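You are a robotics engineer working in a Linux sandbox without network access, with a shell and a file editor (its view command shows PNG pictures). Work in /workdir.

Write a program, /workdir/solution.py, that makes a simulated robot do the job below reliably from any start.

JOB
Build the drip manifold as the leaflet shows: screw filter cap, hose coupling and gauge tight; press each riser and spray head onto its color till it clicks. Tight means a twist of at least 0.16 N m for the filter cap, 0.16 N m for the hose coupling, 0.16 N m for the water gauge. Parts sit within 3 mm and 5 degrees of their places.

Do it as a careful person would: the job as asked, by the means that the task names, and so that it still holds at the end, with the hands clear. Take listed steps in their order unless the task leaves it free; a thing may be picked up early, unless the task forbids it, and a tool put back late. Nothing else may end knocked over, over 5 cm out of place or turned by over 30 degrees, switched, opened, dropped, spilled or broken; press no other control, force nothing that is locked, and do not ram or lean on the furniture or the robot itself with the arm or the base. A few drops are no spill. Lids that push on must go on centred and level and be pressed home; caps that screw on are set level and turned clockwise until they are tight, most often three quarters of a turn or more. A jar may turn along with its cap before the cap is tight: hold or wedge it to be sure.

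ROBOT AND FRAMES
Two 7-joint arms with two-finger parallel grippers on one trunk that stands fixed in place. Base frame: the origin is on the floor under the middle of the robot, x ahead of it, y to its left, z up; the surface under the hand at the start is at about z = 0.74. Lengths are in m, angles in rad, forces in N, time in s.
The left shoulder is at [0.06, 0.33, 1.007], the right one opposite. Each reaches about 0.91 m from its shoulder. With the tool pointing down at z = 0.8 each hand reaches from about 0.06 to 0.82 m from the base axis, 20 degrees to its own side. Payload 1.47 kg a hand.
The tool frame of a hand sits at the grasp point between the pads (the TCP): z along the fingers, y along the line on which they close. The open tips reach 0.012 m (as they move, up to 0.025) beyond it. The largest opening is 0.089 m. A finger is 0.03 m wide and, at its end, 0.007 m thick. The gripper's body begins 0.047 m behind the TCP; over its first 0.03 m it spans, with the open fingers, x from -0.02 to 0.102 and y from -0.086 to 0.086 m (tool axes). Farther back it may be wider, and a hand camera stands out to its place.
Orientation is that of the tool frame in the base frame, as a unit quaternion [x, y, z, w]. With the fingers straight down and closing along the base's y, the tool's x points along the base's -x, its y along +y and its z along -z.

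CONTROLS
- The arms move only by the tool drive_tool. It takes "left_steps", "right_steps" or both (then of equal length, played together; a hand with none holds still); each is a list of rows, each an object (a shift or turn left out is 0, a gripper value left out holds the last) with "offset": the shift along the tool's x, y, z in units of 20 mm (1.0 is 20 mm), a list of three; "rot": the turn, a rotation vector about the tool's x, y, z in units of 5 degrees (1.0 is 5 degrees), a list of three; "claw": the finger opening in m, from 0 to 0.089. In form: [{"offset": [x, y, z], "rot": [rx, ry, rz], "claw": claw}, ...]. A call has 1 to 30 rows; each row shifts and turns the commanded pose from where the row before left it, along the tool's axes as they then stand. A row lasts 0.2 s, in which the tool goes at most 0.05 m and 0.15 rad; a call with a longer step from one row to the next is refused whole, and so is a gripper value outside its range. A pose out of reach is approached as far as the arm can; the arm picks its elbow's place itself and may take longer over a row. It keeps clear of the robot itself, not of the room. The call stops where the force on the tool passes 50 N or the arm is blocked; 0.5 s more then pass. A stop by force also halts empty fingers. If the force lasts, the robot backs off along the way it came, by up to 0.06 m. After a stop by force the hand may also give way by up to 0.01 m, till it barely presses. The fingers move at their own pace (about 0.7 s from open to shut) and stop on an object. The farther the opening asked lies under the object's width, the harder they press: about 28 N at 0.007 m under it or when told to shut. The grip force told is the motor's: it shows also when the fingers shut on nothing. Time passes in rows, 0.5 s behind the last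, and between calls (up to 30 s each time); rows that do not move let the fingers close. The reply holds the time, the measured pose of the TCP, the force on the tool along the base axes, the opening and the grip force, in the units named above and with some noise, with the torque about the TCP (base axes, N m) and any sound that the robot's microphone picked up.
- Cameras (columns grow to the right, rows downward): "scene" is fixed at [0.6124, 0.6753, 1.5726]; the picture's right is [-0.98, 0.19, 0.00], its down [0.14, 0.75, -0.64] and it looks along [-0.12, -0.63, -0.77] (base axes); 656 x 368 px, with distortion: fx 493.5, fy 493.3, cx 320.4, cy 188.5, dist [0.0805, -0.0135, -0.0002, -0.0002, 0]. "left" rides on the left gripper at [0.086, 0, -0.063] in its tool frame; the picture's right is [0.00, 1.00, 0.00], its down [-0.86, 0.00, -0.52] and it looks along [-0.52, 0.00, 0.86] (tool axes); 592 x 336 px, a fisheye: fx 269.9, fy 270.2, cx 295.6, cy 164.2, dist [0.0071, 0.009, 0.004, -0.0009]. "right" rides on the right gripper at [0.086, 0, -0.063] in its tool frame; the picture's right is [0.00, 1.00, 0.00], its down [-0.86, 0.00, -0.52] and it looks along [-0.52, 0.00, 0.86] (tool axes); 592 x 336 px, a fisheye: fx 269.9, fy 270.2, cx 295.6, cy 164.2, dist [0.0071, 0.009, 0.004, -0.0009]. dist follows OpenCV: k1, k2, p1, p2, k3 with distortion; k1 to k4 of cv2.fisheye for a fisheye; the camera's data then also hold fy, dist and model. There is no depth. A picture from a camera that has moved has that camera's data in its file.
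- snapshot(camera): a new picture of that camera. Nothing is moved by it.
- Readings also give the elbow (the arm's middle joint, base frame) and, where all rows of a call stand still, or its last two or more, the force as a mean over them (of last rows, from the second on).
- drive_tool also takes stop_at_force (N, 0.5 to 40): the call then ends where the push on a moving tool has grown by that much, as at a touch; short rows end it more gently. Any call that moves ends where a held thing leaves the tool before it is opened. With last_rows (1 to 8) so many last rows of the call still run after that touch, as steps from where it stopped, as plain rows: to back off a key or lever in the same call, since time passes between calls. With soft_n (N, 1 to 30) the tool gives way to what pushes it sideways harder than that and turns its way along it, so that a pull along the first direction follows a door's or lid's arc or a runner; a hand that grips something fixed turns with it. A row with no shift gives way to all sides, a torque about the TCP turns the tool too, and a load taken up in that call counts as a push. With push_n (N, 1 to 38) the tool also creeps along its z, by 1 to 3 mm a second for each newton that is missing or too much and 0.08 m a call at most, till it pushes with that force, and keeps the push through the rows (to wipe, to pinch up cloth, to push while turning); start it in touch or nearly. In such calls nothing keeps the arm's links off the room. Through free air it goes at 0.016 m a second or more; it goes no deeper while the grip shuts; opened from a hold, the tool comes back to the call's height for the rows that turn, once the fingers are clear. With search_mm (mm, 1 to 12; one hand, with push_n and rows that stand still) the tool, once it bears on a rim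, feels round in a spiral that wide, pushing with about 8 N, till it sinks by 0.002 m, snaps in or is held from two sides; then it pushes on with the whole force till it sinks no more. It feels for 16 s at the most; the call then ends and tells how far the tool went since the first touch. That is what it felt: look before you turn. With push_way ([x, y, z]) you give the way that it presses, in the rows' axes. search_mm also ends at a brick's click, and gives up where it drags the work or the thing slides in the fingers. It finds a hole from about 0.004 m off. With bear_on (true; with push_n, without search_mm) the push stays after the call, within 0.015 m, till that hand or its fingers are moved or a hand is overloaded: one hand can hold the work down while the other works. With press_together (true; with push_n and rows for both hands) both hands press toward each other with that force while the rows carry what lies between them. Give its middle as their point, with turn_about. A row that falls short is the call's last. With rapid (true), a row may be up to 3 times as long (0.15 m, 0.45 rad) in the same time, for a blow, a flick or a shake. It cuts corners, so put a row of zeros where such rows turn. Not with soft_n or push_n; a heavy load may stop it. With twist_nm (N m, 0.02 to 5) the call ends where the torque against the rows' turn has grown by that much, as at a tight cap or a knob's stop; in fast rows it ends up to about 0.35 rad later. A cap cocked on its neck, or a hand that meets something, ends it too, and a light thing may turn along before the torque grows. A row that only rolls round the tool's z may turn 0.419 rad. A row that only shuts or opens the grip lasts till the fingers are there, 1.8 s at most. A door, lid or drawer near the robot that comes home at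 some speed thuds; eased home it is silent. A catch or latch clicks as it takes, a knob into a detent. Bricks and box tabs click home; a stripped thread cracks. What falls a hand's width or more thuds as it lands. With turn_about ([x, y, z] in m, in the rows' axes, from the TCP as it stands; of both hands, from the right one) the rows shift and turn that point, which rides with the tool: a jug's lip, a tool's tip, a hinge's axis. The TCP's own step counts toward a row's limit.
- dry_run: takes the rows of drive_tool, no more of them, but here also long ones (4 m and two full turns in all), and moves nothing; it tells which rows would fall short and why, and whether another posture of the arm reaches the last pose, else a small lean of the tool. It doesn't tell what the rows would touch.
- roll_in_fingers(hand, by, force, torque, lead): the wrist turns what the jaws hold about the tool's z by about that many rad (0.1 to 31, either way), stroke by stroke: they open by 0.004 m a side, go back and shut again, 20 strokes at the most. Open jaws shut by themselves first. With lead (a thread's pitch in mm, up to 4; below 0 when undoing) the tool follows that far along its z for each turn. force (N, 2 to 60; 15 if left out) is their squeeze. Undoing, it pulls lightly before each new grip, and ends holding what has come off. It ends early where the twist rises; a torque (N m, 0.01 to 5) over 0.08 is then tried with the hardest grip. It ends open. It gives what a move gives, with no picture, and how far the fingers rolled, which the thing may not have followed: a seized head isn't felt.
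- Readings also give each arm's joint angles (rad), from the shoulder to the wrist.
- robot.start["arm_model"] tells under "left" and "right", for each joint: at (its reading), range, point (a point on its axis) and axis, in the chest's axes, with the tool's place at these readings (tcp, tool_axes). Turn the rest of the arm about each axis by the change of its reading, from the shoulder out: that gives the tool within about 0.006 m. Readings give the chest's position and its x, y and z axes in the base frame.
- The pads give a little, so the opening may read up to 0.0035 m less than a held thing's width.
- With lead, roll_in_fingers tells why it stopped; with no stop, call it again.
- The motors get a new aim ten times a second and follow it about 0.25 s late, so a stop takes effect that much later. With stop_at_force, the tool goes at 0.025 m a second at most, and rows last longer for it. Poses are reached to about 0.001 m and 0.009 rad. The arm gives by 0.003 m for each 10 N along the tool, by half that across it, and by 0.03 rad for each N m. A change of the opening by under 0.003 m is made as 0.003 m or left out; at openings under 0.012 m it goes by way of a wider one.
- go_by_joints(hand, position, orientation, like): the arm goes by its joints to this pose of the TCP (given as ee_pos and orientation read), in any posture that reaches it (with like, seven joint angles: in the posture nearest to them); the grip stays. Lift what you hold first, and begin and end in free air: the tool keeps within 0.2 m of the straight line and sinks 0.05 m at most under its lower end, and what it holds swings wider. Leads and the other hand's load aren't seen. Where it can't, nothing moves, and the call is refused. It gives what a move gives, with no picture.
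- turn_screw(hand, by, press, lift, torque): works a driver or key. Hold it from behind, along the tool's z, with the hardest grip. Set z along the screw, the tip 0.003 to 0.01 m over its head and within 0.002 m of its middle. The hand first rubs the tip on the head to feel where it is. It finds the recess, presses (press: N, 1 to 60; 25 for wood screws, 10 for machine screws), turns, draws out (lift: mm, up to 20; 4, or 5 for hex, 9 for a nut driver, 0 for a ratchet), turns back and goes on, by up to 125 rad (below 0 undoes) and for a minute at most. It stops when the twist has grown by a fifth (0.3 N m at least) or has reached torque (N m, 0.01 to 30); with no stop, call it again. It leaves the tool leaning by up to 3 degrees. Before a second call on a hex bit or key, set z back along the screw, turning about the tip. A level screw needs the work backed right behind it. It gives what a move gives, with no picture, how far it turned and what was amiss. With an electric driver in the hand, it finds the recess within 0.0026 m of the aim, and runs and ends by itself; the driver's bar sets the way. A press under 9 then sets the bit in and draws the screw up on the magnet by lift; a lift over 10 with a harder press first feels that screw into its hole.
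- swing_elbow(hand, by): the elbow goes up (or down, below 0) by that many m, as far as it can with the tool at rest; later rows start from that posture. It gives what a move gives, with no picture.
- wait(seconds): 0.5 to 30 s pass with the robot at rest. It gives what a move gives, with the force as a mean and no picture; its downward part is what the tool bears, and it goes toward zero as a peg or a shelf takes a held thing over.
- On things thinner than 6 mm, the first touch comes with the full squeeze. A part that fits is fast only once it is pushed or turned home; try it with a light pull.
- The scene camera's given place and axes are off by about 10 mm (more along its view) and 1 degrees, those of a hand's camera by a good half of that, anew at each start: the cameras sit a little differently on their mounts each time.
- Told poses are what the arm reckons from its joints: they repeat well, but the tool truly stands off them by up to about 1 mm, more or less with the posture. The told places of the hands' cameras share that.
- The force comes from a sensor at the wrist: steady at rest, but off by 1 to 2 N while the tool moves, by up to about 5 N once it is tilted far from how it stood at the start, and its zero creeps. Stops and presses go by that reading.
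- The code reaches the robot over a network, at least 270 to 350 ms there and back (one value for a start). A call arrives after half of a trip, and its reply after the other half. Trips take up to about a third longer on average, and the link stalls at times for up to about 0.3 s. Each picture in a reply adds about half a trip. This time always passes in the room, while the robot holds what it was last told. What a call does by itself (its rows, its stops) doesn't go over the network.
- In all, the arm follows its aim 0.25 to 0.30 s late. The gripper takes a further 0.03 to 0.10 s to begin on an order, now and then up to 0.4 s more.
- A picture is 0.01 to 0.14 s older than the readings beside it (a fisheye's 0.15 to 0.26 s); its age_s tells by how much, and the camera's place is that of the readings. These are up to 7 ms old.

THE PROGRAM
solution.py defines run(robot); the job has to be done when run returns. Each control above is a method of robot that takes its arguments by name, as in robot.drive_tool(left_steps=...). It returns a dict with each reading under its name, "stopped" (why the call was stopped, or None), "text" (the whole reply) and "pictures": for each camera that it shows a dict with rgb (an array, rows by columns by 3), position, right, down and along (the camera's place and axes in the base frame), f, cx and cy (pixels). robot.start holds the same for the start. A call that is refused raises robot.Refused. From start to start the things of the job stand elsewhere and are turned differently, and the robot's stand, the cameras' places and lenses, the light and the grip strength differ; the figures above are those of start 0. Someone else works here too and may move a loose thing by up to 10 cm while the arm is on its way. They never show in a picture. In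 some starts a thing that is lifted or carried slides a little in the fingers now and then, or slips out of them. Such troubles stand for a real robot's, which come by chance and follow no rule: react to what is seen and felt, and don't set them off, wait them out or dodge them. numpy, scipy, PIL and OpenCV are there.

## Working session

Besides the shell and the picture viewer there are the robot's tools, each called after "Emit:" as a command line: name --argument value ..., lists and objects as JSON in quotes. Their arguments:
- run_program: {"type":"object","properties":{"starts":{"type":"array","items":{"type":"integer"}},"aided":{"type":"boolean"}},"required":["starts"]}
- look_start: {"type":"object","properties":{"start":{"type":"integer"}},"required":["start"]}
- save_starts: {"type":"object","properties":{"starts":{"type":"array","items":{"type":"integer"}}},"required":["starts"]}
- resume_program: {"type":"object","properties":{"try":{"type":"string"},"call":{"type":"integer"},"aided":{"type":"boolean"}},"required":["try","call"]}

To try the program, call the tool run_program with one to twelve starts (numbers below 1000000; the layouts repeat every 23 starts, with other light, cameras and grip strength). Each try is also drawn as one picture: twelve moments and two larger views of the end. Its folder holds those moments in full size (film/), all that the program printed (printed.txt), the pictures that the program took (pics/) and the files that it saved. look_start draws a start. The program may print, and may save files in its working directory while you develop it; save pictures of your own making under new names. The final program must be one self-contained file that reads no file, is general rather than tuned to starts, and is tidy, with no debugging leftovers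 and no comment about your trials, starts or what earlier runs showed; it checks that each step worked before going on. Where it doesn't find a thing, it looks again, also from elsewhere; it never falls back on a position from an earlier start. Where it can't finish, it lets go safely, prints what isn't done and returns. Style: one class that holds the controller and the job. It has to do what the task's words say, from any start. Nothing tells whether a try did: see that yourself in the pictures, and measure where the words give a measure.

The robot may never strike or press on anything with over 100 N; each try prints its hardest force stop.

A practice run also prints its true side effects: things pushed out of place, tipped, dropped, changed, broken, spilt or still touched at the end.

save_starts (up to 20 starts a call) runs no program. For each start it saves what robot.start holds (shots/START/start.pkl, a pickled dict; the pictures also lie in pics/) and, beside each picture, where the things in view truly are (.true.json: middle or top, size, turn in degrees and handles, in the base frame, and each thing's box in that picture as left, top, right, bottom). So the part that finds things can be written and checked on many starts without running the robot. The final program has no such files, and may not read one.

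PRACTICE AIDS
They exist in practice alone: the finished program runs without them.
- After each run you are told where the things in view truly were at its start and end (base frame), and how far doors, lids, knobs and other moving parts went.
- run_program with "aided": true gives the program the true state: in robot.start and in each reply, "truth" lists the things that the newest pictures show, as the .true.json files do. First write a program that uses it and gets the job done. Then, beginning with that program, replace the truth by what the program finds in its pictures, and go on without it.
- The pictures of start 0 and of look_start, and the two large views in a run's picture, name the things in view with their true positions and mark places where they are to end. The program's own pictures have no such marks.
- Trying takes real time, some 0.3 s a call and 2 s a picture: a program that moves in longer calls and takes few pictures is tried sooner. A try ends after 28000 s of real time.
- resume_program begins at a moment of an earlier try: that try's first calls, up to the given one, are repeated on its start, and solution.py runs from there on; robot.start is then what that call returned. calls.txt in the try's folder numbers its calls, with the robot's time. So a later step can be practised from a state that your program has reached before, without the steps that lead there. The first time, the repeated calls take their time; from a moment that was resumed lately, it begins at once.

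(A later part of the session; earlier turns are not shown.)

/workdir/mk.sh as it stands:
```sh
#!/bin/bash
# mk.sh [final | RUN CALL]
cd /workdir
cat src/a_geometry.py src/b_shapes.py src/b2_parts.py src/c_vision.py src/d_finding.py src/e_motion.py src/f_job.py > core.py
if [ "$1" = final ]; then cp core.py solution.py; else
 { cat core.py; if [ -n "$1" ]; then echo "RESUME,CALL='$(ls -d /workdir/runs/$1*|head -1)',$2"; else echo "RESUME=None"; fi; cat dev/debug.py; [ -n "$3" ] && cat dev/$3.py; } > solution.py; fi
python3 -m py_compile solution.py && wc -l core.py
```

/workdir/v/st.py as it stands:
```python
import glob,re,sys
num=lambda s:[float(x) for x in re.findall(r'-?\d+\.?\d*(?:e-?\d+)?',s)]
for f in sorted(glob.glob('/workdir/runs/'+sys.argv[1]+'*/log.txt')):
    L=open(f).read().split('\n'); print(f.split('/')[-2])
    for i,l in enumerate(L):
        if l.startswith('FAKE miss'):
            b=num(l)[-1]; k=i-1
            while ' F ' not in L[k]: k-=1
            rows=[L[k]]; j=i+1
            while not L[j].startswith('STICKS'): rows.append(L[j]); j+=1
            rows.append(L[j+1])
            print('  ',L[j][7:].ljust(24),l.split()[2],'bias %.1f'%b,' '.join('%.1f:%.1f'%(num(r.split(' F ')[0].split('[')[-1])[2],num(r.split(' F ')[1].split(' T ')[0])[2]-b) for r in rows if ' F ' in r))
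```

Emit:
run_program --starts '[242,250]' --aided true

```text
start 242: the program ran to its end; ended at 1179 s after 701 calls; force stops 0; side effects: none; picture: runs/061_start242/film.png
truly, at the start (base frame, m): drip manifold middle [0.629, 0.031, 0.78], turned -90.0 degrees; filter screen middle [0.451, 0.311, 0.763], turned -107.0 degrees; filter cap middle [0.637, 0.377, 0.754], turned 19.0 degrees; hose coupling middle [0.538, 0.316, 0.753], turned -126.0 degrees; water gauge middle [0.414, 0.058, 0.759], turned 38.0 degrees; red riser middle [0.616, -0.256, 0.748], turned -108.0 degrees; red spray head middle [0.469, -0.277, 0.748], turned 9.0 degrees; yellow riser middle [0.651, -0.197, 0.787], turned -90.0 degrees; yellow spray head middle [0.523, 0.022, 0.748], turned -66.0 degrees; green riser middle [0.489, -0.197, 0.795], turned -90.0 degrees; green spray head middle [0.46, -0.053, 0.748], turned 56.0 degrees; blue riser middle [0.597, -0.197, 0.802], turned -90.0 degrees; blue spray head middle [0.52, 0.102, 0.748], turned 48.0 degrees; gauge block middle [0.505, 0.17, 0.748], turned -90.0 degrees; riser block middle [0.57, -0.197, 0.749], turned -90.0 degrees; manifold leaflet middle [0.792, 0.051, 0.873], turned -89.0 degrees
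truly, at the end (base frame, m): drip manifold middle [0.623, 0.029, 0.78], turned -90.0 degrees; filter cap middle [0.623, 0.114, 0.824], turned 4.0 degrees; hose coupling middle [0.624, 0.179, 0.822], turned 97.0 degrees; water gauge middle [0.623, 0.044, 0.813], turned 89.0 degrees; red riser middle [0.622, -0.011, 0.823], turned 159.0 degrees; red spray head middle [0.622, -0.011, 0.858], turned 166.0 degrees; yellow riser middle [0.622, -0.048, 0.831], turned -78.0 degrees; yellow spray head middle [0.622, -0.048, 0.873], turned -165.0 degrees; green riser middle [0.622, -0.085, 0.838], turned -126.0 degrees; green spray head middle [0.622, -0.085, 0.888], turned -154.0 degrees; blue riser middle [0.621, -0.122, 0.846], turned -100.0 degrees; blue spray head middle [0.621, -0.122, 0.903], turned -153.0 degrees; thumb nut middle [0.49, 0.513, 0.747], turned -90.0 degrees; thumb nut middle [0.56, 0.533, 0.747], turned -90.0 degrees; chain sprocket middle [0.548, 0.615, 0.749], turned -90.0 degrees
The manifold is built.
END t 1178.5 cpu 50 rss 147

start 250: the program ran to its end; ended at 1275 s after 719 calls; force stops 0; side effects: none; picture: runs/061_start250/film.png
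truly, at the start (base frame, m): drip manifold middle [0.633, -0.068, 0.78], turned -91.0 degrees; filter screen middle [0.549, 0.166, 0.763], turned -105.0 degrees; filter cap middle [0.462, 0.158, 0.754], turned 40.0 degrees; hose coupling middle [0.62, 0.281, 0.753], turned -166.0 degrees; water gauge middle [0.466, 0.305, 0.759], turned -177.0 degrees; red riser middle [0.5, -0.227, 0.748], turned -102.0 degrees; red spray head middle [0.443, -0.034, 0.748], turned 83.0 degrees; yellow riser middle [0.651, -0.297, 0.787], turned -90.0 degrees; yellow spray head middle [0.485, -0.023, 0.748], turned -29.0 degrees; green riser middle [0.489, -0.297, 0.795], turned -90.0 degrees; green spray head middle [0.425, -0.321, 0.748], turned 9.0 degrees; blue riser middle [0.597, -0.297, 0.802], turned -90.0 degrees; blue spray head middle [0.475, -0.15, 0.748], turned -70.0 degrees; gauge block middle [0.505, 0.07, 0.748], turned -90.0 degrees; riser block middle [0.57, -0.297, 0.749], turned -90.0 degrees; thumb nut middle [0.49, 0.413, 0.747], turned -90.0 degrees
truly, at the end (base frame, m): drip manifold middle [0.631, -0.068, 0.78], turned -89.0 degrees; filter cap middle [0.63, 0.017, 0.824], turned 56.0 degrees; hose coupling middle [0.629, 0.082, 0.822], turned 72.0 degrees; water gauge middle [0.631, -0.053, 0.813], turned 46.0 degrees; red riser middle [0.631, -0.108, 0.823], turned -179.0 degrees; red spray head middle [0.631, -0.108, 0.858], turned 151.0 degrees; yellow riser middle [0.632, -0.145, 0.831], turned -75.0 degrees; yellow spray head middle [0.632, -0.145, 0.873], turned -163.0 degrees; green riser middle [0.632, -0.182, 0.838], turned -46.0 degrees; green spray head middle [0.632, -0.182, 0.888], turned 167.0 degrees; blue riser middle [0.633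, -0.219, 0.846], turned -76.0 degrees; blue spray head middle [0.633, -0.219, 0.903], turned -89.0 degrees; end cap middle [0.47, 0.5, 0.747], turned -90.0 degrees; thumb nut middle [0.49, 0.413, 0.747], turned -90.0 degrees; chain sprocket middle [0.548, 0.515, 0.749], turned -90.0 degrees; thumb nut middle [0.56, 0.433, 0.747], turned -90.0 degrees
The manifold is built.
END t 1274.5 cpu 83 rss 147
```

```bash
cd /workdir; ./py v/st.py 061 | cut -c1-190 | grep "head\|start"; grep -h "STICKS\|Setback" runs/061_start*/log.txt | grep "head\|Setb" | sort | uniq -c; ./mk.sh final; awk 'length>120' core.py; cp solution.py v/final_v4.py
```

```text
061_start242
   True red spray head      True bias -0.5 114.4:17.3 114.4:13.1 114.5:9.0 114.6:5.2 115.0:1.6 115.4:-0.9 116.1:-6.5 115.4:-5.2 115.4:0.2
   True yellow spray head   True bias 0.7 132.8:18.3 132.8:13.7 132.9:10.6 133.0:6.3 133.6:2.7 133.7:-0.1 135.5:-4.9 133.6:-4.0 133.7:0.5
   True green spray head    True bias 0.7 147.4:18.4 147.4:14.8 147.5:11.3 147.6:7.6 147.5:4.5 148.2:1.7 147.8:-1.9 151.2:-4.9 149.1:-3.8 149.5:0.3
   True blue spray head     True bias 0.9 161.4:18.4 161.5:14.5 161.6:11.6 161.6:7.7 161.9:5.0 162.3:2.1 162.1:-1.2 164.4:-4.5 162.6:-3.7 162.8:-0.4
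061_start250
   True red spray head      True bias -0.4 115.0:15.1 115.0:10.4 115.1:5.2 115.3:0.4 115.6:-5.2 115.5:0.0 114.5:-0.2
   True yellow spray head   True bias -1.1 132.6:19.2 132.6:15.4 132.7:12.5 132.7:8.2 132.8:4.9 133.0:2.2 133.2:-0.7 133.8:-4.8 133.0:-2.9 133.4:0.3
   True green spray head    True bias -0.8 146.0:14.8 146.0:10.4 146.1:5.7 146.4:1.0 146.4:-4.6 146.2:3.5 145.5:-0.2
   True blue spray head     True bias -0.8 164.8:18.7 164.8:14.5 164.8:10.1 164.9:5.2 165.1:0.6 166.3:-5.2 165.1:-1.5 165.2:0.0
      4 STICKS True blue spray head
      2 STICKS True green spray head
      4 STICKS True red spray head
      2 STICKS True yellow spray head
      1 Setback: the water gauge slipped from the fingers.
1908 core.py
```

Emit:
run_program --starts '[254,255,256,257,258,259,260,261,262,263,264,265]'

```text
start 254: the program ran to its end; ended at 1129 s after 596 calls; force stops 0; side effects: none; picture: runs/062_start254/film.png
truly, at the start (base frame, m): drip manifold middle [0.682, -0.085, 0.78], turned -90.0 degrees; filter screen middle [0.571, 0.181, 0.763], turned 80.0 degrees; filter cap middle [0.807, 0.222, 0.754], turned 157.0 degrees; hose coupling middle [0.555, -0.079, 0.753], turned 108.0 degrees; water gauge middle [0.502, 0.085, 0.759], turned -152.0 degrees; red riser middle [0.816, -0.35, 0.748], turned -97.0 degrees; red spray head middle [0.603, -0.128, 0.748], turned 94.0 degrees; yellow riser middle [0.653, -0.332, 0.787], turned -93.0 degrees; yellow spray head middle [0.666, 0.185, 0.748], turned 120.0 degrees; green riser middle [0.491, -0.324, 0.795], turned -93.0 degrees; green spray head middle [0.605, -0.204, 0.748], turned 5.0 degrees; blue riser middle [0.599, -0.329, 0.802], turned -93.0 degrees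; blue spray head middle [0.626, 0.214, 0.748], turned -108.0 degrees; gauge block middle [0.555, 0.02, 0.748], turned -90.0 degrees; riser block middle [0.572, -0.328, 0.749], turned -93.0 degrees; thumb nut middle [0.54, 0.363, 0.747], turned -90.0 degrees
truly, at the end (base frame, m): drip manifold middle [0.681, -0.085, 0.78], turned -90.0 degrees; filter cap middle [0.681, 0.0, 0.824], turned 133.0 degrees; hose coupling middle [0.68, 0.065, 0.822], turned 112.0 degrees; water gauge middle [0.681, -0.07, 0.813], turned 169.0 degrees; red riser middle [0.681, -0.125, 0.823], turned 142.0 degrees; red spray head middle [0.681, -0.125, 0.858], turned -165.0 degrees; yellow riser middle [0.681, -0.162, 0.831], turned -81.0 degrees; yellow spray head middle [0.681, -0.162, 0.873], turned 46.0 degrees; green riser middle [0.682, -0.199, 0.838], turned -124.0 degrees; green spray head middle [0.681, -0.199, 0.888], turned 165.0 degrees; blue riser middle [0.682, -0.236, 0.846], turned -100.0 degrees; blue spray head middle [0.682, -0.236, 0.903], turned 165.0 degrees
Setback: the yellow spray head is not where it was.
The manifold is built.

start 255: the program ran to its end; ended at 1003 s after 549 calls; force stops 2, the hardest at 50 N; side effects: none; picture: runs/062_start255/film.png
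truly, at the start (base frame, m): drip manifold middle [0.57, 0.119, 0.78], turned -95.0 degrees; filter screen middle [0.601, 0.495, 0.763], turned -84.0 degrees; filter cap middle [0.687, 0.388, 0.754], turned 37.0 degrees; hose coupling middle [0.451, 0.292, 0.753], turned 112.0 degrees; water gauge middle [0.478, 0.381, 0.759], turned 178.0 degrees; red riser middle [0.444, 0.109, 0.748], turned -115.0 degrees; red spray head middle [0.48, 0.026, 0.748], turned -53.0 degrees; yellow riser middle [0.59, -0.117, 0.787], turned -91.0 degrees; yellow spray head middle [0.432, 0.035, 0.748], turned 160.0 degrees; green riser middle [0.428, -0.115, 0.795], turned -91.0 degrees; green spray head middle [0.386, -0.173, 0.748], turned 55.0 degrees; blue riser middle [0.536, -0.116, 0.802], turned -91.0 degrees; blue spray head middle [0.387, 0.191, 0.748], turned 26.0 degrees; riser block middle [0.509, -0.116, 0.749], turned -91.0 degrees; gauge block middle [0.455, 0.22, 0.748], turned -90.0 degrees; manifold leaflet middle [0.749, 0.115, 0.873], turned -90.0 degrees
truly, at the end (base frame, m): drip manifold middle [0.568, 0.119, 0.78], turned -96.0 degrees; filter cap middle [0.577, 0.204, 0.824], turned 15.0 degrees; hose coupling middle [0.583, 0.269, 0.822], turned 89.0 degrees; water gauge middle [0.57, 0.134, 0.813], turned 177.0 degrees; red riser middle [0.564, 0.08, 0.823], turned 146.0 degrees; red spray head middle [0.564, 0.08, 0.858], turned 144.0 degrees; yellow riser middle [0.561, 0.043, 0.831], turned -81.0 degrees; yellow spray head middle [0.561, 0.043, 0.873], turned 159.0 degrees; green riser middle [0.557, 0.006, 0.838], turned -110.0 degrees; green spray head middle [0.557, 0.006, 0.888], turned -171.0 degrees; blue riser middle [0.553, -0.031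, 0.846], turned -96.0 degrees; blue spray head middle [0.553, -0.031, 0.903], turned -65.0 degrees; thumb nut middle [0.44, 0.563, 0.747], turned -90.0 degrees; end cap middle [0.42, 0.65, 0.747], turned -90.0 degrees; thumb nut middle [0.51, 0.583, 0.747], turned -90.0 degrees; chain sprocket middle [0.498, 0.665, 0.749], turned -90.0 degrees
The manifold is built.

start 256: the program ran to its end; ended at 1023 s after 556 calls; force stops 0; side effects: none; picture: runs/062_start256/film.png
truly, at the start (base frame, m): drip manifold middle [0.599, -0.044, 0.78], turned -90.0 degrees; filter screen middle [0.561, 0.215, 0.763], turned 60.0 degrees; filter cap middle [0.666, 0.287, 0.754], turned 108.0 degrees; hose coupling middle [0.504, 0.292, 0.753], turned 138.0 degrees; water gauge middle [0.41, 0.149, 0.759], turned -114.0 degrees; red riser middle [0.448, -0.336, 0.748], turned -151.0 degrees; red spray head middle [0.43, 0.088, 0.748], turned -85.0 degrees; yellow riser middle [0.681, -0.292, 0.787], turned -80.0 degrees; yellow spray head middle [0.487, -0.134, 0.748], turned 54.0 degrees; green riser middle [0.521, -0.32, 0.795], turned -80.0 degrees; green spray head middle [0.768, -0.365, 0.748], turned -19.0 degrees; blue riser middle [0.628, -0.301, 0.802], turned -80.0 degrees; blue spray head middle [0.481, 0.011, 0.748], turned -137.0 degrees; gauge block middle [0.505, 0.07, 0.748], turned -90.0 degrees; thumb nut middle [0.49, 0.413, 0.747], turned -90.0 degrees; thumb nut middle [0.56, 0.433, 0.747], turned -90.0 degrees
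truly, at the end (base frame, m): drip manifold middle [0.598, -0.043, 0.78], turned -90.0 degrees; filter cap middle [0.598, 0.042, 0.824], turned 69.0 degrees; hose coupling middle [0.598, 0.107, 0.822], turned 83.0 degrees; water gauge middle [0.598, -0.028, 0.813], turned -131.0 degrees; red riser middle [0.598, -0.083, 0.823], turned 150.0 degrees; red spray head middle [0.598, -0.083, 0.858], turned 165.0 degrees; yellow riser middle [0.598, -0.12, 0.831], turned -64.0 degrees; yellow spray head middle [0.598, -0.12, 0.873], turned -165.0 degrees; green riser middle [0.598, -0.157, 0.838], turned -61.0 degrees; green spray head middle [0.598, -0.157, 0.888], turned 179.0 degrees; blue riser middle [0.598, -0.194, 0.846], turned -62.0 degrees; blue spray head middle [0.598, -0.194, 0.903], turned -180.0 degrees; end cap middle [0.47, 0.5, 0.747], turned -90.0 degrees; thumb nut middle [0.49, 0.413, 0.747], turned -90.0 degrees; chain sprocket middle [0.548, 0.515, 0.749], turned -90.0 degrees; thumb nut middle [0.56, 0.433, 0.747], turned -90.0 degrees
The manifold is built.

start 257: the program ran to its end; ended at 1046 s after 540 calls; force stops 0; side effects: none; picture: runs/062_start257/film.png
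truly, at the start (base frame, m): drip manifold middle [0.679, -0.089, 0.78], turned -89.0 degrees; filter screen middle [0.527, 0.16, 0.763], turned 108.0 degrees; filter cap middle [0.593, 0.163, 0.754], turned 1.0 degrees; hose coupling middle [0.576, -0.168, 0.753], turned -101.0 degrees; water gauge middle [0.552, -0.095, 0.759], turned -32.0 degrees; red riser middle [0.518, -0.203, 0.748], turned 151.0 degrees; red spray head middle [0.588, -0.266, 0.748], turned 108.0 degrees; yellow riser middle [0.692, -0.339, 0.787], turned -87.0 degrees; yellow spray head middle [0.604, 0.219, 0.748], turned -120.0 degrees; green riser middle [0.53, -0.347, 0.795], turned -87.0 degrees; green spray head middle [0.733, -0.416, 0.748], turned -15.0 degrees; blue riser middle [0.638, -0.342, 0.802], turned -87.0 degrees; blue spray head middle [0.677, 0.146, 0.748], turned -33.0 degrees; riser block middle [0.611, -0.343, 0.749], turned -87.0 degrees; gauge block middle [0.555, 0.02, 0.748], turned -90.0 degrees; thumb nut middle [0.54, 0.363, 0.747], turned -90.0 degrees
truly, at the end (base frame, m): drip manifold middle [0.678, -0.089, 0.78], turned -89.0 degrees; filter cap middle [0.676, -0.004, 0.824], turned 50.0 degrees; hose coupling middle [0.675, 0.061, 0.822], turned 177.0 degrees; water gauge middle [0.678, -0.074, 0.813], turned 15.0 degrees; red riser middle [0.679, -0.129, 0.823], turned 171.0 degrees; red spray head middle [0.679, -0.129, 0.858], turned 151.0 degrees; yellow riser middle [0.68, -0.166, 0.831], turned -84.0 degrees; yellow spray head middle [0.68, -0.166, 0.873], turned -178.0 degrees; green riser middle [0.681, -0.203, 0.838], turned -114.0 degrees; green spray head middle [0.681, -0.203, 0.888], turned -178.0 degrees; blue riser middle [0.682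, -0.24, 0.846], turned -85.0 degrees; blue spray head middle [0.682, -0.24, 0.903], turned -179.0 degrees; end cap middle [0.52, 0.45, 0.747], turned -90.0 degrees; thumb nut middle [0.54, 0.363, 0.747], turned -90.0 degrees; shaft bridge middle [0.525, 0.645, 0.745], turned -90.0 degrees; chain sprocket middle [0.598, 0.465, 0.749], turned -90.0 degrees
The manifold is built.

start 258: the program ran to its end; ended at 1070 s after 569 calls; force stops 0; side effects: none; picture: runs/062_start258/film.png
truly, at the start (base frame, m): drip manifold middle [0.639, 0.129, 0.78], turned -91.0 degrees; filter screen middle [0.535, 0.14, 0.763], turned 92.0 degrees; filter cap middle [0.479, 0.374, 0.754], turned -48.0 degrees; hose coupling middle [0.478, 0.301, 0.753], turned 69.0 degrees; water gauge middle [0.673, 0.366, 0.759], turned 167.0 degrees; red riser middle [0.751, -0.191, 0.748], turned -106.0 degrees; red spray head middle [0.529, 0.041, 0.748], turned 67.0 degrees; yellow riser middle [0.651, -0.147, 0.787], turned -90.0 degrees; yellow spray head middle [0.527, -0.071, 0.748], turned 26.0 degrees; green riser middle [0.489, -0.147, 0.795], turned -90.0 degrees; green spray head middle [0.463, 0.098, 0.748], turned -8.0 degrees; blue riser middle [0.597, -0.147, 0.802], turned -90.0 degrees; blue spray head middle [0.717, -0.144, 0.748], turned -96.0 degrees; gauge block middle [0.505, 0.22, 0.748], turned -90.0 degrees; riser block middle [0.57, -0.147, 0.749], turned -90.0 degrees; manifold leaflet middle [0.799, 0.115, 0.873], turned -90.0 degrees
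truly, at the end (base frame, m): drip manifold middle [0.64, 0.13, 0.78], turned -91.0 degrees; filter cap middle [0.641, 0.215, 0.824], turned -102.0 degrees; hose coupling middle [0.643, 0.28, 0.822], turned 129.0 degrees; water gauge middle [0.64, 0.145, 0.813], turned 22.0 degrees; red riser middle [0.639, 0.09, 0.823], turned 148.0 degrees; red spray head middle [0.639, 0.09, 0.858], turned 163.0 degrees; yellow riser middle [0.638, 0.053, 0.831], turned -17.0 degrees; yellow spray head middle [0.638, 0.053, 0.873], turned -166.0 degrees; green riser middle [0.637, 0.016, 0.838], turned -65.0 degrees; green spray head middle [0.637, 0.016, 0.888], turned 179.0 degrees; blue riser middle [0.636, -0.021, 0.846], turned -106.0 degrees; blue spray head middle [0.636, -0.021, 0.903], turned 178.0 degrees; thumb nut middle [0.49, 0.563, 0.747], turned -90.0 degrees; end cap middle [0.47, 0.65, 0.747], turned -90.0 degrees; thumb nut middle [0.56, 0.583, 0.747], turned -90.0 degrees
Setback: the water gauge is not where it was.
The manifold is built.

start 259: the program ran to its end; ended at 972 s after 559 calls; force stops 1, the hardest at 50 N; side effects: none; picture: runs/062_start259/film.png
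truly, at the start (base frame, m): drip manifold middle [0.632, -0.035, 0.78], turned -90.0 degrees; filter screen middle [0.581, 0.256, 0.763], turned -107.0 degrees; filter cap middle [0.758, 0.28, 0.754], turned -127.0 degrees; hose coupling middle [0.419, 0.031, 0.753], turned -23.0 degrees; water gauge middle [0.525, 0.065, 0.759], turned -76.0 degrees; red riser middle [0.48, -0.205, 0.748], turned 166.0 degrees; red spray head middle [0.472, -0.021, 0.748], turned -146.0 degrees; yellow riser middle [0.647, -0.313, 0.787], turned -92.0 degrees; yellow spray head middle [0.438, -0.221, 0.748], turned 91.0 degrees; green riser middle [0.485, -0.309, 0.795], turned -92.0 degrees; green spray head middle [0.522, -0.125, 0.748], turned -39.0 degrees; blue riser middle [0.593, -0.312, 0.802], turned -92.0 degrees; blue spray head middle [0.749, -0.349, 0.748], turned 154.0 degrees; riser block middle [0.566, -0.311, 0.749], turned -92.0 degrees; gauge block middle [0.49, 0.052, 0.748], turned -62.0 degrees; manifold leaflet middle [0.794, -0.029, 0.873], turned -89.0 degrees
truly, at the end (base frame, m): drip manifold middle [0.63, -0.033, 0.78], turned -90.0 degrees; filter cap middle [0.63, 0.052, 0.824], turned -130.0 degrees; hose coupling middle [0.63, 0.117, 0.822], turned 174.0 degrees; water gauge middle [0.63, -0.018, 0.813], turned -57.0 degrees; red spray head middle [0.63, -0.073, 0.858], turned 150.0 degrees; yellow riser middle [0.63, -0.11, 0.831], turned -47.0 degrees; yellow spray head middle [0.63, -0.11, 0.873], turned -165.0 degrees; green riser middle [0.63, -0.147, 0.838], turned -108.0 degrees; green spray head middle [0.63, -0.147, 0.888], turned 165.0 degrees; blue riser middle [0.63, -0.184, 0.846], turned -62.0 degrees; blue spray head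 middle [0.63, -0.184, 0.903], turned -90.0 degrees; end cap middle [0.47, 0.5, 0.747], turned -90.0 degrees; thumb nut middle [0.49, 0.413, 0.747], turned -90.0 degrees; chain sprocket middle [0.548, 0.515, 0.749], turned -90.0 degrees; thumb nut middle [0.56, 0.433, 0.747], turned -90.0 degrees
Setback: the filter screen is not where it was.
The manifold is built.

start 260: the program ran to its end; ended at 1118 s after 606 calls; force stops 1, the hardest at 50 N; side effects: none; picture: runs/062_start260/film.png
truly, at the start (base frame, m): drip manifold middle [0.632, -0.085, 0.78], turned -90.0 degrees; filter screen middle [0.533, 0.187, 0.763], turned 167.0 degrees; filter cap middle [0.436, -0.076, 0.754], turned -110.0 degrees; hose coupling middle [0.469, 0.145, 0.753], turned -40.0 degrees; water gauge middle [0.496, 0.262, 0.759], turned -163.0 degrees; red riser middle [0.542, -0.311, 0.748], turned -86.0 degrees; red spray head middle [0.67, 0.155, 0.748], turned -35.0 degrees; yellow riser middle [0.619, -0.367, 0.787], turned -84.0 degrees; yellow spray head middle [0.503, -0.11, 0.748], turned 75.0 degrees; green riser middle [0.458, -0.382, 0.795], turned -84.0 degrees; green spray head middle [0.682, -0.349, 0.748], turned -121.0 degrees; blue riser middle [0.566, -0.372, 0.802], turned -84.0 degrees; blue spray head middle [0.789, -0.332, 0.748], turned 67.0 degrees; gauge block middle [0.505, 0.02, 0.748], turned -90.0 degrees; riser block middle [0.539, -0.374, 0.749], turned -84.0 degrees; thumb nut middle [0.49, 0.363, 0.747], turned -90.0 degrees
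truly, at the end (base frame, m): drip manifold middle [0.63, -0.086, 0.78], turned -90.0 degrees; filter cap middle [0.63, -0.001, 0.824], turned -137.0 degrees; hose coupling middle [0.63, 0.064, 0.822], turned 87.0 degrees; water gauge middle [0.63, -0.071, 0.813], turned 129.0 degrees; red riser middle [0.631, -0.126, 0.823], turned -148.0 degrees; red spray head middle [0.631, -0.126, 0.858], turned -164.0 degrees; yellow riser middle [0.631, -0.163, 0.831], turned -41.0 degrees; yellow spray head middle [0.631, -0.163, 0.873], turned -164.0 degrees; green riser middle [0.631, -0.2, 0.838], turned -41.0 degrees; green spray head middle [0.631, -0.2, 0.888], turned 179.0 degrees; blue riser middle [0.631, -0.237, 0.846], turned -84.0 degrees; blue spray head middle [0.631, -0.237, 0.903], turned -105.0 degrees; thumb nut middle [0.49, 0.363, 0.747], turned -90.0 degrees; chain sprocket middle [0.548, 0.465, 0.749], turned -90.0 degrees; riser block middle [0.539, -0.375, 0.749], turned -84.0 degrees; thumb nut middle [0.56, 0.383, 0.747], turned -90.0 degrees
Setback: the filter cap is not where it was.
The manifold is built.

start 261: the program ran to its end; ended at 1256 s after 656 calls; force stops 0; side effects: none; picture: runs/062_start261/film.png
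truly, at the start (base frame, m): drip manifold middle [0.621, 0.066, 0.78], turned -88.0 degrees; filter screen middle [0.518, -0.038, 0.763], turned -44.0 degrees; filter cap middle [0.502, 0.24, 0.754], turned -156.0 degrees; hose coupling middle [0.653, 0.324, 0.753], turned -135.0 degrees; water gauge middle [0.448, -0.119, 0.759], turned -19.0 degrees; red riser middle [0.54, 0.041, 0.748], turned 154.0 degrees; red spray head middle [0.46, 0.055, 0.748], turned 138.0 degrees; yellow riser middle [0.693, -0.293, 0.787], turned -98.0 degrees; yellow spray head middle [0.482, -0.192, 0.748], turned 116.0 degrees; green riser middle [0.533, -0.272, 0.795], turned -98.0 degrees; green spray head middle [0.532, -0.108, 0.748], turned 32.0 degrees; blue riser middle [0.64, -0.286, 0.802], turned -98.0 degrees; blue spray head middle [0.525, -0.198, 0.748], turned -151.0 degrees; gauge block middle [0.505, 0.12, 0.748], turned -90.0 degrees; riser block middle [0.613, -0.282, 0.749], turned -98.0 degrees; manifold leaflet middle [0.792, 0.019, 0.873], turned -92.0 degrees
truly, at the end (base frame, m): drip manifold middle [0.621, 0.067, 0.78], turned -88.0 degrees; filter cap middle [0.619, 0.152, 0.824], turned -153.0 degrees; hose coupling middle [0.617, 0.217, 0.822], turned 101.0 degrees; water gauge middle [0.621, 0.082, 0.813], turned 83.0 degrees; red riser middle [0.622, 0.027, 0.823], turned -135.0 degrees; red spray head middle [0.622, 0.027, 0.858], turned -179.0 degrees; yellow riser middle [0.623, -0.01, 0.831], turned -97.0 degrees; yellow spray head middle [0.623, -0.01, 0.873], turned -174.0 degrees; green riser middle [0.624, -0.047, 0.838], turned -122.0 degrees; green spray head middle [0.624, -0.047, 0.888], turned -118.0 degrees; blue riser middle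 [0.625, -0.084, 0.846], turned -81.0 degrees; blue spray head middle [0.625, -0.084, 0.903], turned -179.0 degrees
Setback: the water gauge is not where it was.
Setback: the water gauge is not where it was.
Setback: the green spray head does not go onto its port.
The manifold is built.

start 262: the program ran to its end; ended at 2173 s after 993 calls; force stops 0; side effects: wj dr riser red on the floor; picture: runs/062_start262/film.png
truly, at the start (base frame, m): drip manifold middle [0.702, -0.006, 0.78], turned -92.0 degrees; filter screen middle [0.723, 0.244, 0.763], turned 81.0 degrees; filter cap middle [0.718, 0.35, 0.754], turned -179.0 degrees; hose coupling middle [0.623, 0.324, 0.753], turned -163.0 degrees; water gauge middle [0.592, 0.199, 0.759], turned -19.0 degrees; red riser middle [0.594, -0.157, 0.748], turned -102.0 degrees; red spray head middle [0.595, -0.317, 0.748], turned 70.0 degrees; yellow riser middle [0.737, -0.254, 0.787], turned -95.0 degrees; yellow spray head middle [0.59, 0.05, 0.748], turned -128.0 degrees; green riser middle [0.576, -0.239, 0.795], turned -95.0 degrees; green spray head middle [0.875, -0.268, 0.748], turned 105.0 degrees; blue riser middle [0.683, -0.249, 0.802], turned -95.0 degrees; blue spray head middle [0.536, 0.067, 0.748], turned 27.0 degrees; gauge block middle [0.605, 0.12, 0.748], turned -90.0 degrees; riser block middle [0.656, -0.247, 0.749], turned -95.0 degrees; thumb nut middle [0.59, 0.463, 0.747], turned -90.0 degrees
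truly, at the end (base frame, m): drip manifold middle [0.702, -0.004, 0.78], turned -92.0 degrees; filter cap middle [0.705, 0.081, 0.824], turned 145.0 degrees; hose coupling middle [0.707, 0.146, 0.822], turned 127.0 degrees; water gauge middle [0.703, 0.011, 0.813], turned 35.0 degrees; red spray head middle [0.595, -0.317, 0.748], turned 70.0 degrees; yellow riser middle [0.737, -0.254, 0.787], turned -95.0 degrees; yellow spray head middle [0.59, 0.05, 0.748], turned -128.0 degrees; green riser middle [0.576, -0.239, 0.795], turned -95.0 degrees; green spray head middle [0.875, -0.268, 0.748], turned 105.0 degrees; blue riser middle [0.683, -0.249, 0.802], turned -95.0 degrees; blue spray head middle [0.536, 0.067, 0.748], turned 27.0 degrees; end cap middle [0.57, 0.55, 0.747], turned -90.0 degrees; thumb nut middle [0.59, 0.463, 0.747], turned -90.0 degrees
Setback: the red riser slipped from the fingers.
Setback: the red riser is nowhere to be seen.
Setback: the red riser is nowhere to be seen.
Setback: the red riser is nowhere to be seen.
Setback: the red riser is nowhere to be seen.
Setback: the red riser is nowhere to be seen.
Setback: the red riser is nowhere to be seen.
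Setback: the red riser is nowhere to be seen.
Setback: the red riser is nowhere to be seen.
Setback: the red riser is nowhere to be seen.
Setback: the red riser is nowhere to be seen.
Setback: the red riser is nowhere to be seen.
Setback: the red riser is nowhere to be seen.
Setback: the red riser is nowhere to be seen.
Setback: the red riser is nowhere to be seen.
Setback: the red riser is nowhere to be seen.
Setback: the red riser is nowhere to be seen.
Setback: the red riser is nowhere to be seen.
Setback: the red riser is nowhere to be seen.
Setback: the red riser is nowhere to be seen.
Not done: red riser, yellow riser, green riser, blue riser, red spray head, yellow spray head, green spray head, blue spray head.

start 263: the program ran to its end; ended at 994 s after 570 calls; force stops 0; side effects: none; picture: runs/062_start263/film.png
truly, at the start (base frame, m): drip manifold middle [0.625, 0.08, 0.78], turned -89.0 degrees; filter screen middle [0.457, 0.107, 0.763], turned -37.0 degrees; filter cap middle [0.574, 0.453, 0.754], turned 112.0 degrees; hose coupling middle [0.472, 0.05, 0.753], turned 75.0 degrees; water gauge middle [0.651, 0.306, 0.759], turned 21.0 degrees; red riser middle [0.607, -0.208, 0.748], turned -114.0 degrees; red spray head middle [0.528, 0.103, 0.748], turned 49.0 degrees; yellow riser middle [0.651, -0.147, 0.787], turned -90.0 degrees; yellow spray head middle [0.536, -0.076, 0.748], turned -55.0 degrees; green riser middle [0.489, -0.147, 0.795], turned -90.0 degrees; green spray head middle [0.49, 0.304, 0.748], turned 48.0 degrees; blue riser middle [0.597, -0.147, 0.802], turned -90.0 degrees; blue spray head middle [0.534, -0.015, 0.748], turned 104.0 degrees; riser block middle [0.57, -0.147, 0.749],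 turned -90.0 degrees; gauge block middle [0.505, 0.22, 0.748], turned -90.0 degrees
truly, at the end (base frame, m): drip manifold middle [0.624, 0.081, 0.78], turned -88.0 degrees; filter cap middle [0.621, 0.166, 0.824], turned 97.0 degrees; hose coupling middle [0.619, 0.231, 0.822], turned 117.0 degrees; water gauge middle [0.623, 0.096, 0.813], turned 15.0 degrees; red riser middle [0.625, 0.041, 0.823], turned 180.0 degrees; red spray head middle [0.625, 0.041, 0.858], turned 167.0 degrees; yellow riser middle [0.626, 0.004, 0.831], turned -132.0 degrees; yellow spray head middle [0.626, 0.004, 0.873], turned -162.0 degrees; green riser middle [0.627, -0.033, 0.838], turned -57.0 degrees; green spray head middle [0.627, -0.033, 0.888], turned 175.0 degrees; blue riser middle [0.628, -0.07, 0.846], turned -103.0 degrees; blue spray head middle [0.628, -0.07, 0.903], turned -73.0 degrees
The manifold is built.

start 264: the program ran to its end; ended at 1592 s after 902 calls; force stops 1, the hardest at 50 N; side effects: none; picture: runs/062_start264/film.png
truly, at the start (base frame, m): drip manifold middle [0.67, -0.012, 0.78], turned -135.0 degrees; filter screen middle [0.841, 0.364, 0.763], turned -162.0 degrees; filter cap middle [0.606, 0.093, 0.754], turned 108.0 degrees; hose coupling middle [0.792, 0.216, 0.753], turned -142.0 degrees; water gauge middle [0.454, -0.045, 0.759], turned -117.0 degrees; red riser middle [0.59, -0.338, 0.748], turned -63.0 degrees; red spray head middle [0.567, -0.294, 0.748], turned -21.0 degrees; yellow riser middle [0.465, -0.199, 0.787], turned -123.0 degrees; yellow spray head middle [0.509, 0.03, 0.748], turned -125.0 degrees; green riser middle [0.329, -0.11, 0.795], turned -123.0 degrees; green spray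 head middle [0.469, -0.114, 0.748], turned 169.0 degrees; blue riser middle [0.419, -0.169, 0.802], turned -123.0 degrees; blue spray head middle [0.736, 0.174, 0.748], turned -170.0 degrees; riser block middle [0.397, -0.155, 0.749], turned -123.0 degrees; gauge block middle [0.654, 0.152, 0.748], turned -135.0 degrees
truly, at the end (base frame, m): drip manifold middle [0.672, -0.012, 0.78], turned -135.0 degrees; filter cap middle [0.732, 0.048, 0.824], turned 136.0 degrees; hose coupling middle [0.778, 0.094, 0.822], turned 128.0 degrees; water gauge middle [0.682, -0.001, 0.813], turned -148.0 degrees; red riser middle [0.644, -0.04, 0.823], turned 123.0 degrees; red spray head middle [0.644, -0.04, 0.858], turned 102.0 degrees; yellow riser middle [0.617, -0.067, 0.831], turned -167.0 degrees; yellow spray head middle [0.617, -0.067, 0.873], turned -60.0 degrees; green riser middle [0.591, -0.093, 0.838], turned -46.0 degrees; green spray head middle [0.591, -0.093, 0.888], turned 135.0 degrees; blue riser middle [0.565, -0.119, 0.846], turned -137.0 degrees; blue spray head middle [0.565, -0.119, 0.903], turned -150.0 degrees
Setback: the yellow spray head is not where it was.
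The manifold is built.

start 265: the program ran to its end; ended at 1029 s after 570 calls; force stops 0; side effects: none; picture: runs/062_start265/film.png
truly, at the start (base frame, m): drip manifold middle [0.629, 0.031, 0.78], turned -90.0 degrees; filter screen middle [0.451, 0.311, 0.763], turned -107.0 degrees; filter cap middle [0.637, 0.377, 0.754], turned 19.0 degrees; hose coupling middle [0.538, 0.315, 0.753], turned -126.0 degrees; water gauge middle [0.414, 0.057, 0.759], turned 38.0 degrees; red riser middle [0.616, -0.257, 0.748], turned -108.0 degrees; red spray head middle [0.469, -0.277, 0.748], turned 8.0 degrees; yellow riser middle [0.651, -0.197, 0.787], turned -90.0 degrees; yellow spray head middle [0.523, 0.022, 0.748], turned -66.0 degrees; green riser middle [0.489, -0.197, 0.795], turned -90.0 degrees; green spray head middle [0.46, -0.053, 0.748], turned 56.0 degrees; blue riser middle [0.597, -0.197, 0.802], turned -90.0 degrees; blue spray head middle [0.52, 0.102, 0.748], turned 48.0 degrees; gauge block middle [0.505, 0.17, 0.748], turned -90.0 degrees; riser block middle [0.57, -0.197, 0.749], turned -90.0 degrees
truly, at the end (base frame, m): drip manifold middle [0.63, 0.03, 0.78], turned -90.0 degrees; filter cap middle [0.63, 0.115, 0.824], turned 0.0 degrees; hose coupling middle [0.631, 0.18, 0.822], turned 100.0 degrees; water gauge middle [0.63, 0.045, 0.813], turned 8.0 degrees; red riser middle [0.629, -0.01, 0.823], turned -143.0 degrees; red spray head middle [0.629, -0.01, 0.858], turned 149.0 degrees; yellow riser middle [0.629, -0.047, 0.831], turned -76.0 degrees; yellow spray head middle [0.629, -0.047, 0.873], turned 173.0 degrees; green riser middle [0.629, -0.084, 0.838], turned -119.0 degrees; green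 spray head middle [0.629, -0.084, 0.888], turned -166.0 degrees; blue riser middle [0.628, -0.121, 0.846], turned -91.0 degrees; blue spray head middle [0.628, -0.122, 0.903], turned -75.0 degrees; thumb nut middle [0.49, 0.513, 0.747], turned -90.0 degrees; end cap middle [0.47, 0.6, 0.747], turned -90.0 degrees; thumb nut middle [0.56, 0.533, 0.747], turned -90.0 degrees; chain sprocket middle [0.548, 0.615, 0.749], turned -90.0 degrees
The manifold is built.
```

```bash
cd /workdir && cmp solution.py v/final_v4.py && echo same && wc -l solution.py && ls runs | tail -15 && cat runs/062_start262/printed.txt | tail -40
```

```text
same
1908 solution.py
060_start251
061_start242
061_start250
062_start254
062_start255
062_start256
062_start257
062_start258
062_start259
062_start260
062_start261
062_start262
062_start263
062_start264
062_start265
Setback: the red riser slipped from the fingers.
Setback: the red riser is nowhere to be seen.
Setback: the red riser is nowhere to be seen.
Setback: the red riser is nowhere to be seen.
Setback: the red riser is nowhere to be seen.
Setback: the red riser is nowhere to be seen.
Setback: the red riser is nowhere to be seen.
Setback: the red riser is nowhere to be seen.
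Setback: the red riser is nowhere to be seen.
Setback: the red riser is nowhere to be seen.
Setback: the red riser is nowhere to be seen.
Setback: the red riser is nowhere to be seen.
Setback: the red riser is nowhere to be seen.
Setback: the red riser is nowhere to be seen.
Setback: the red riser is nowhere to be seen.
Setback: the red riser is nowhere to be seen.
Setback: the red riser is nowhere to be seen.
Setback: the red riser is nowhere to be seen.
Setback: the red riser is nowhere to be seen.
Setback: the red riser is nowhere to be seen.
Not done: red riser, yellow riser, green riser, blue riser, red spray head, yellow spray head, green spray head, blue spray head.
```

View /workdir/runs/062_start262/film.png

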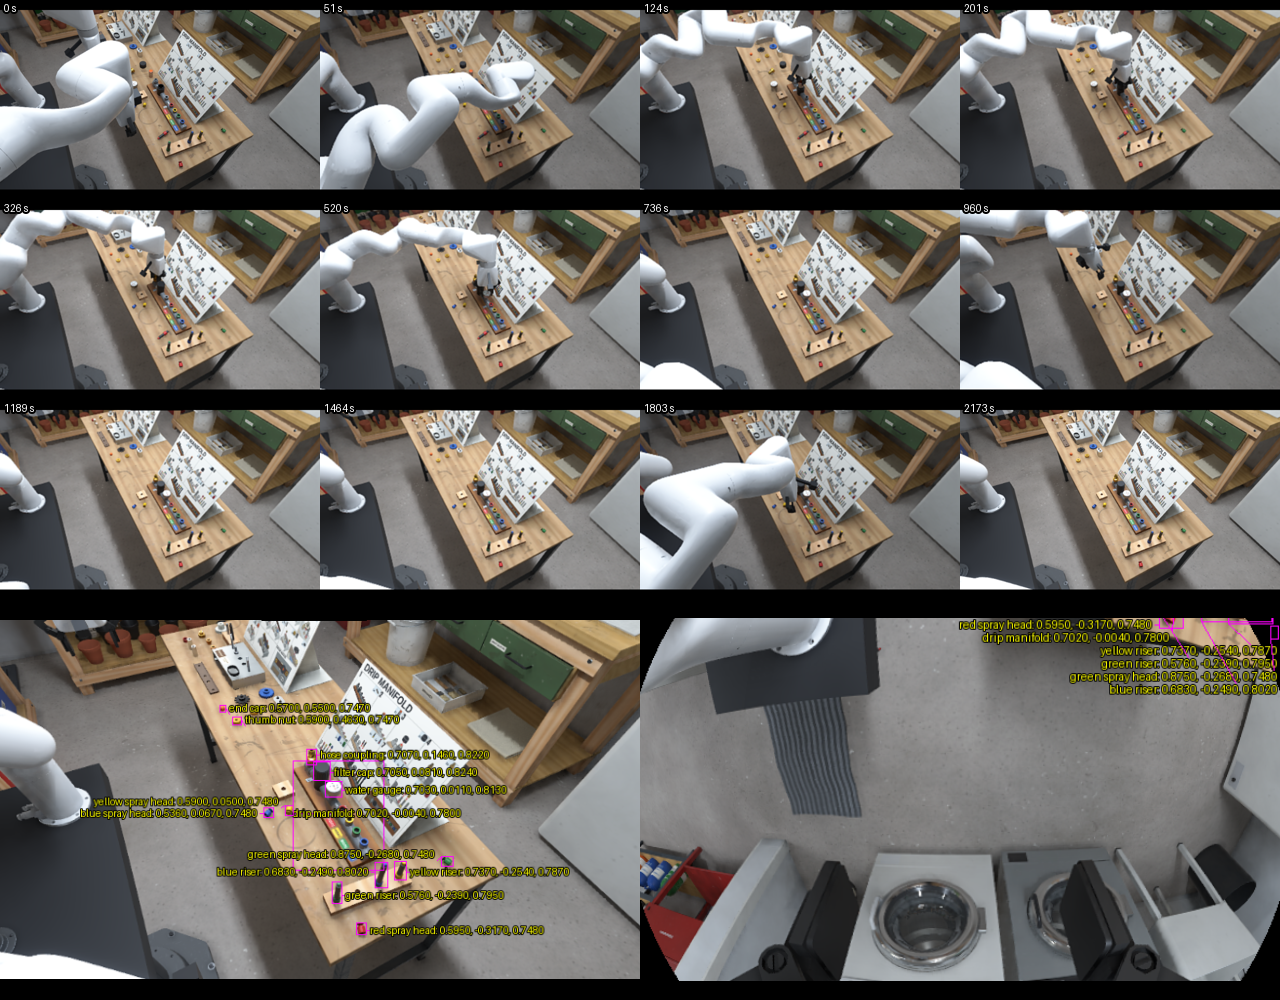

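```bash
cd /workdir && cat v/timeline.py | head -40; ./py v/timeline.py 062_start262 540 720 | cut -c1-220 | head -90; ls runs/062_start262 runs/062_start262/film
```

```text
import sys,glob,json,numpy as np
run=glob.glob('/workdir/runs/'+sys.argv[1]+'*')[0]; a,b=float(sys.argv[2]),float(sys.argv[3])
calls=[l.split() for l in open(run+'/calls.txt')]
pics=sorted([f for f in glob.glob(run+'/pics/*.json') if '/000_' not in f],key=lambda f:int(f.split('/')[-1].split('_')[0]))
k=0; out=[]
for c in calls:
    s=''
    if c[3]=='snapshot':
        d=json.load(open(pics[k])); s='\n   '+c[0]+' t'+c[1]+' SNAP '+pics[k].split('/')[-1][:-5]+' '+str((1000*np.array(d['position'])-(0,0,740)).round().astype(int))+' '+str(np.round(d['along'],2))+'\n'; k+=1
    else: s=c[0]+c[3][:2]+'@'+c[1]+' '
    if a<=float(c[1])<=b: out.append(s)
print(''.join(out))
254dr@543.3 255dr@544.6 256dr@546.4 257dr@547.6 258dr@556.9 259dr@558.9 260dr@564.2 261dr@565.5 262dr@568.0 263dr@569.3 264dr@572.7 265dr@574.5 266dr@575.6 267dr@576.6 268dr@577.7 269dr@578.9 270dr@580.6 271dr@582.0 272d
   274 t588.5 SNAP 316_left [ 490 -176  146] [ 0.59  0.11 -0.8 ]
275dr@591.4 
   276 t591.7 SNAP 318_left [ 488 -176  105] [ 0.59  0.11 -0.8 ]
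277dr@593.9 278dr@595.1 
   279 t595.4 SNAP 321_left [ 488 -175   81] [ 0.6   0.11 -0.8 ]
280dr@597.0 281dr@597.7 282dr@600.0 283dr@601.4 284dr@601.9 285dr@607.3 286dr@607.8 287dr@611.4 
   288 t611.7 SNAP 330_right [623 -67 307] [-0.18 -0.31 -0.93]
289dr@613.2 290dr@616.8 
   291 t617.1 SNAP 333_right [ 648 -161  308] [-0.31  0.18 -0.93]
292dr@618.9 293dr@622.9 
   294 t623.2 SNAP 337_right [587 -34 308] [-0.09 -0.35 -0.93]
295dr@625.4 296dr@629.4 
   297 t629.7 SNAP 340_right [734 -22 315] [-0.17  0.09 -0.98]
298dr@631.8 299dr@636.0 
   300 t636.3 SNAP 343_right [ 674 -267  307] [-0.09 -0.35 -0.93]
301dr@638.5 302dr@641.9 303dr@642.4 304dr@646.6 
   305 t646.9 SNAP 348_left [639 116 307] [-0.35 -0.09 -0.93]
306dr@648.7 307dr@653.2 308dr@653.7 309dr@657.9 
   310 t658.2 SNAP 354_right [ 773 -258  306] [-0.1  -0.35 -0.93]
311dr@660.3 312dr@664.4 313dr@664.8 314dr@669.0 
   315 t669.3 SNAP 359_left [735 344 306] [-0.35 -0.09 -0.93]
316dr@671.4 317dr@675.0 
   318 t675.4 SNAP 362_left [777 281 317] [-0.05  0.18 -0.98]
319dr@679.0 320dr@682.7 321dr@686.1 322dr@688.0 323dr@689.6 324dr@690.1 325dr@695.3 326dr@695.8 327dr@700.4 
   328 t700.6 SNAP 373_right [644 -59 306] [-0.35  0.09 -0.93]
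329dr@702.0 330dr@706.1 
   331 t706.4 SNAP 376_right [576  29 307] [-0.   -0.36 -0.93]
332dr@708.1 333dr@711.7 
   334 t712.0 SNAP 379_right [ 639 -100  307] [-0.36 -0.   -0.93]
335dr@714.0 336dr@718.0 
   337 t718.3 SNAP 382_right [702  34 316] [-0.   -0.19 -0.98]
338dr@720.0 
runs/062_start262:
calls.txt
film
film.png
pics
printed.txt
solution.py

runs/062_start262/film:
00_0s.png
01_51s.png
02_124s.png
03_201s.png
04_326s.png
05_520s.png
06_736s.png
07_960s.png
08_1189s.png
09_1464s.png
10_1803s.png
11_2173s.png
```

```bash
cd /workdir && wc -l src/*.py && grep -n "    def " solution.py | cut -c1-150
```

```text
  208 src/a_geometry.py
  186 src/b2_parts.py
   82 src/b_shapes.py
  275 src/c_vision.py
  266 src/d_finding.py
  407 src/e_motion.py
  484 src/f_job.py
 1908 total
819:    def placed(numbers):
822:    def mount(numbers, hand):
852:    def placed(numbers):
931:    def placed(numbers):
1011:    def held(numbers):
1031:    def __init__(self, robot):
1053:    def tool(self, hand):
1057:    def joints(self, hand):
1064:    def opening(self, hand):
1067:    def force(self, hand):
1070:    def twist(self, hand):
1073:    def drive(self, hand, rows, **options):
1087:    def move(self, hand, goal, start=None, step=45.0, **options):
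1092:    def lift(self, hand, by):
1095:    def grip(self, hand, opening):
1098:    def push_down(self, hand, force, bias):
1103:    def picture_in(self, reply, hand):
1113:    def snapshot(self, hand):
1118:    def assembly(self):
1123:    def loose_things(self, but=None):
1127:    def things(self, but=None):
1130:    def relief(self, but=None, clutter=True):
1133:    def over_port(self, part, height):
1138:    def crowding(self, maps, tools, opening):
1143:    def postures(self, hand, maps, tools, headroom=0.0):
1161:    def choices(self, hand, maps, tools, opening, headroom):
1178:    def grasps(self, hand, maps, places, holds, opening, headroom, step=15):
1185:    def routes(self, hand, maps, goal, joints):
1214:    def follow(self, hand, maps, goal, joints):
1227:    def travel(self, hand, maps, goal, joints, opening=None):
1238:    def set_opening(self, hand, opening):
1242:    def park(self, hand):
1254:    def make_way_for(self, hand):
1259:    def view(self, hand, target, distance, yaw=None, pitch=10):
1281:    def nearest_hand(self, place):
1284:    def on_bench(self, x, y, height):
1287:    def locate(self, pictures, least):
1298:    def prepare(self, pictures, in_the_way=()):
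1303:    def find_manifold(self):
1316:    def tour(self):
1328:    def survey(self):
1349:    def spot(self, part, pictures, least=FOUND):
1369:    def look_for(self, part):
1390:    def review(self, pictures):
1399:    def manifold_in(self, picture):
1404:    def check_manifold(self, picture):
1428:    def plans(self, part, maps, places):
1438:    def makeshifts(self, part, maps):
1452:    def choose_pick(self, part):
1469:    def drag_out(self, part):
1495:    def sight(self, part, hand):
1517:    def take_hold(self, way):
1524:    def pick(self, part):
1547:    def check_hold(self, picture):
1571:    def choose_place(self, maps):
1593:    def put_down(self):
1602:    def empty(self, hand, part):
1617:    def find_again(self, part):
1628:    def release(self, state, at, rise):
1636:    def foot(self):
1639:    def set_on(self, part):
1676:    def sink(self, part, bias):
1693:    def sticks(self, hand, bias):
1705:    def inspect(self, part, hand):
1721:    def press(self, part):
1728:        def over_top(foot):
1755:    def bear_down(self, hand, idle, level):
1771:    def choose_stroke(self, part):
1792:    def turn(self, stroke, angle, **options):
1801:    def wind(self, part, stroke, resisting):
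1812:    def screw(self, part):
1817:        def first_pose(foot):
1846:    def take_off(self, part, stroke, angle):
1856:    def advance(self, part):
1872:    def attempt(self, step, *arguments):
1881:    def fit(self, part):
1889:    def let_go(self):
1894:    def build(self):
```

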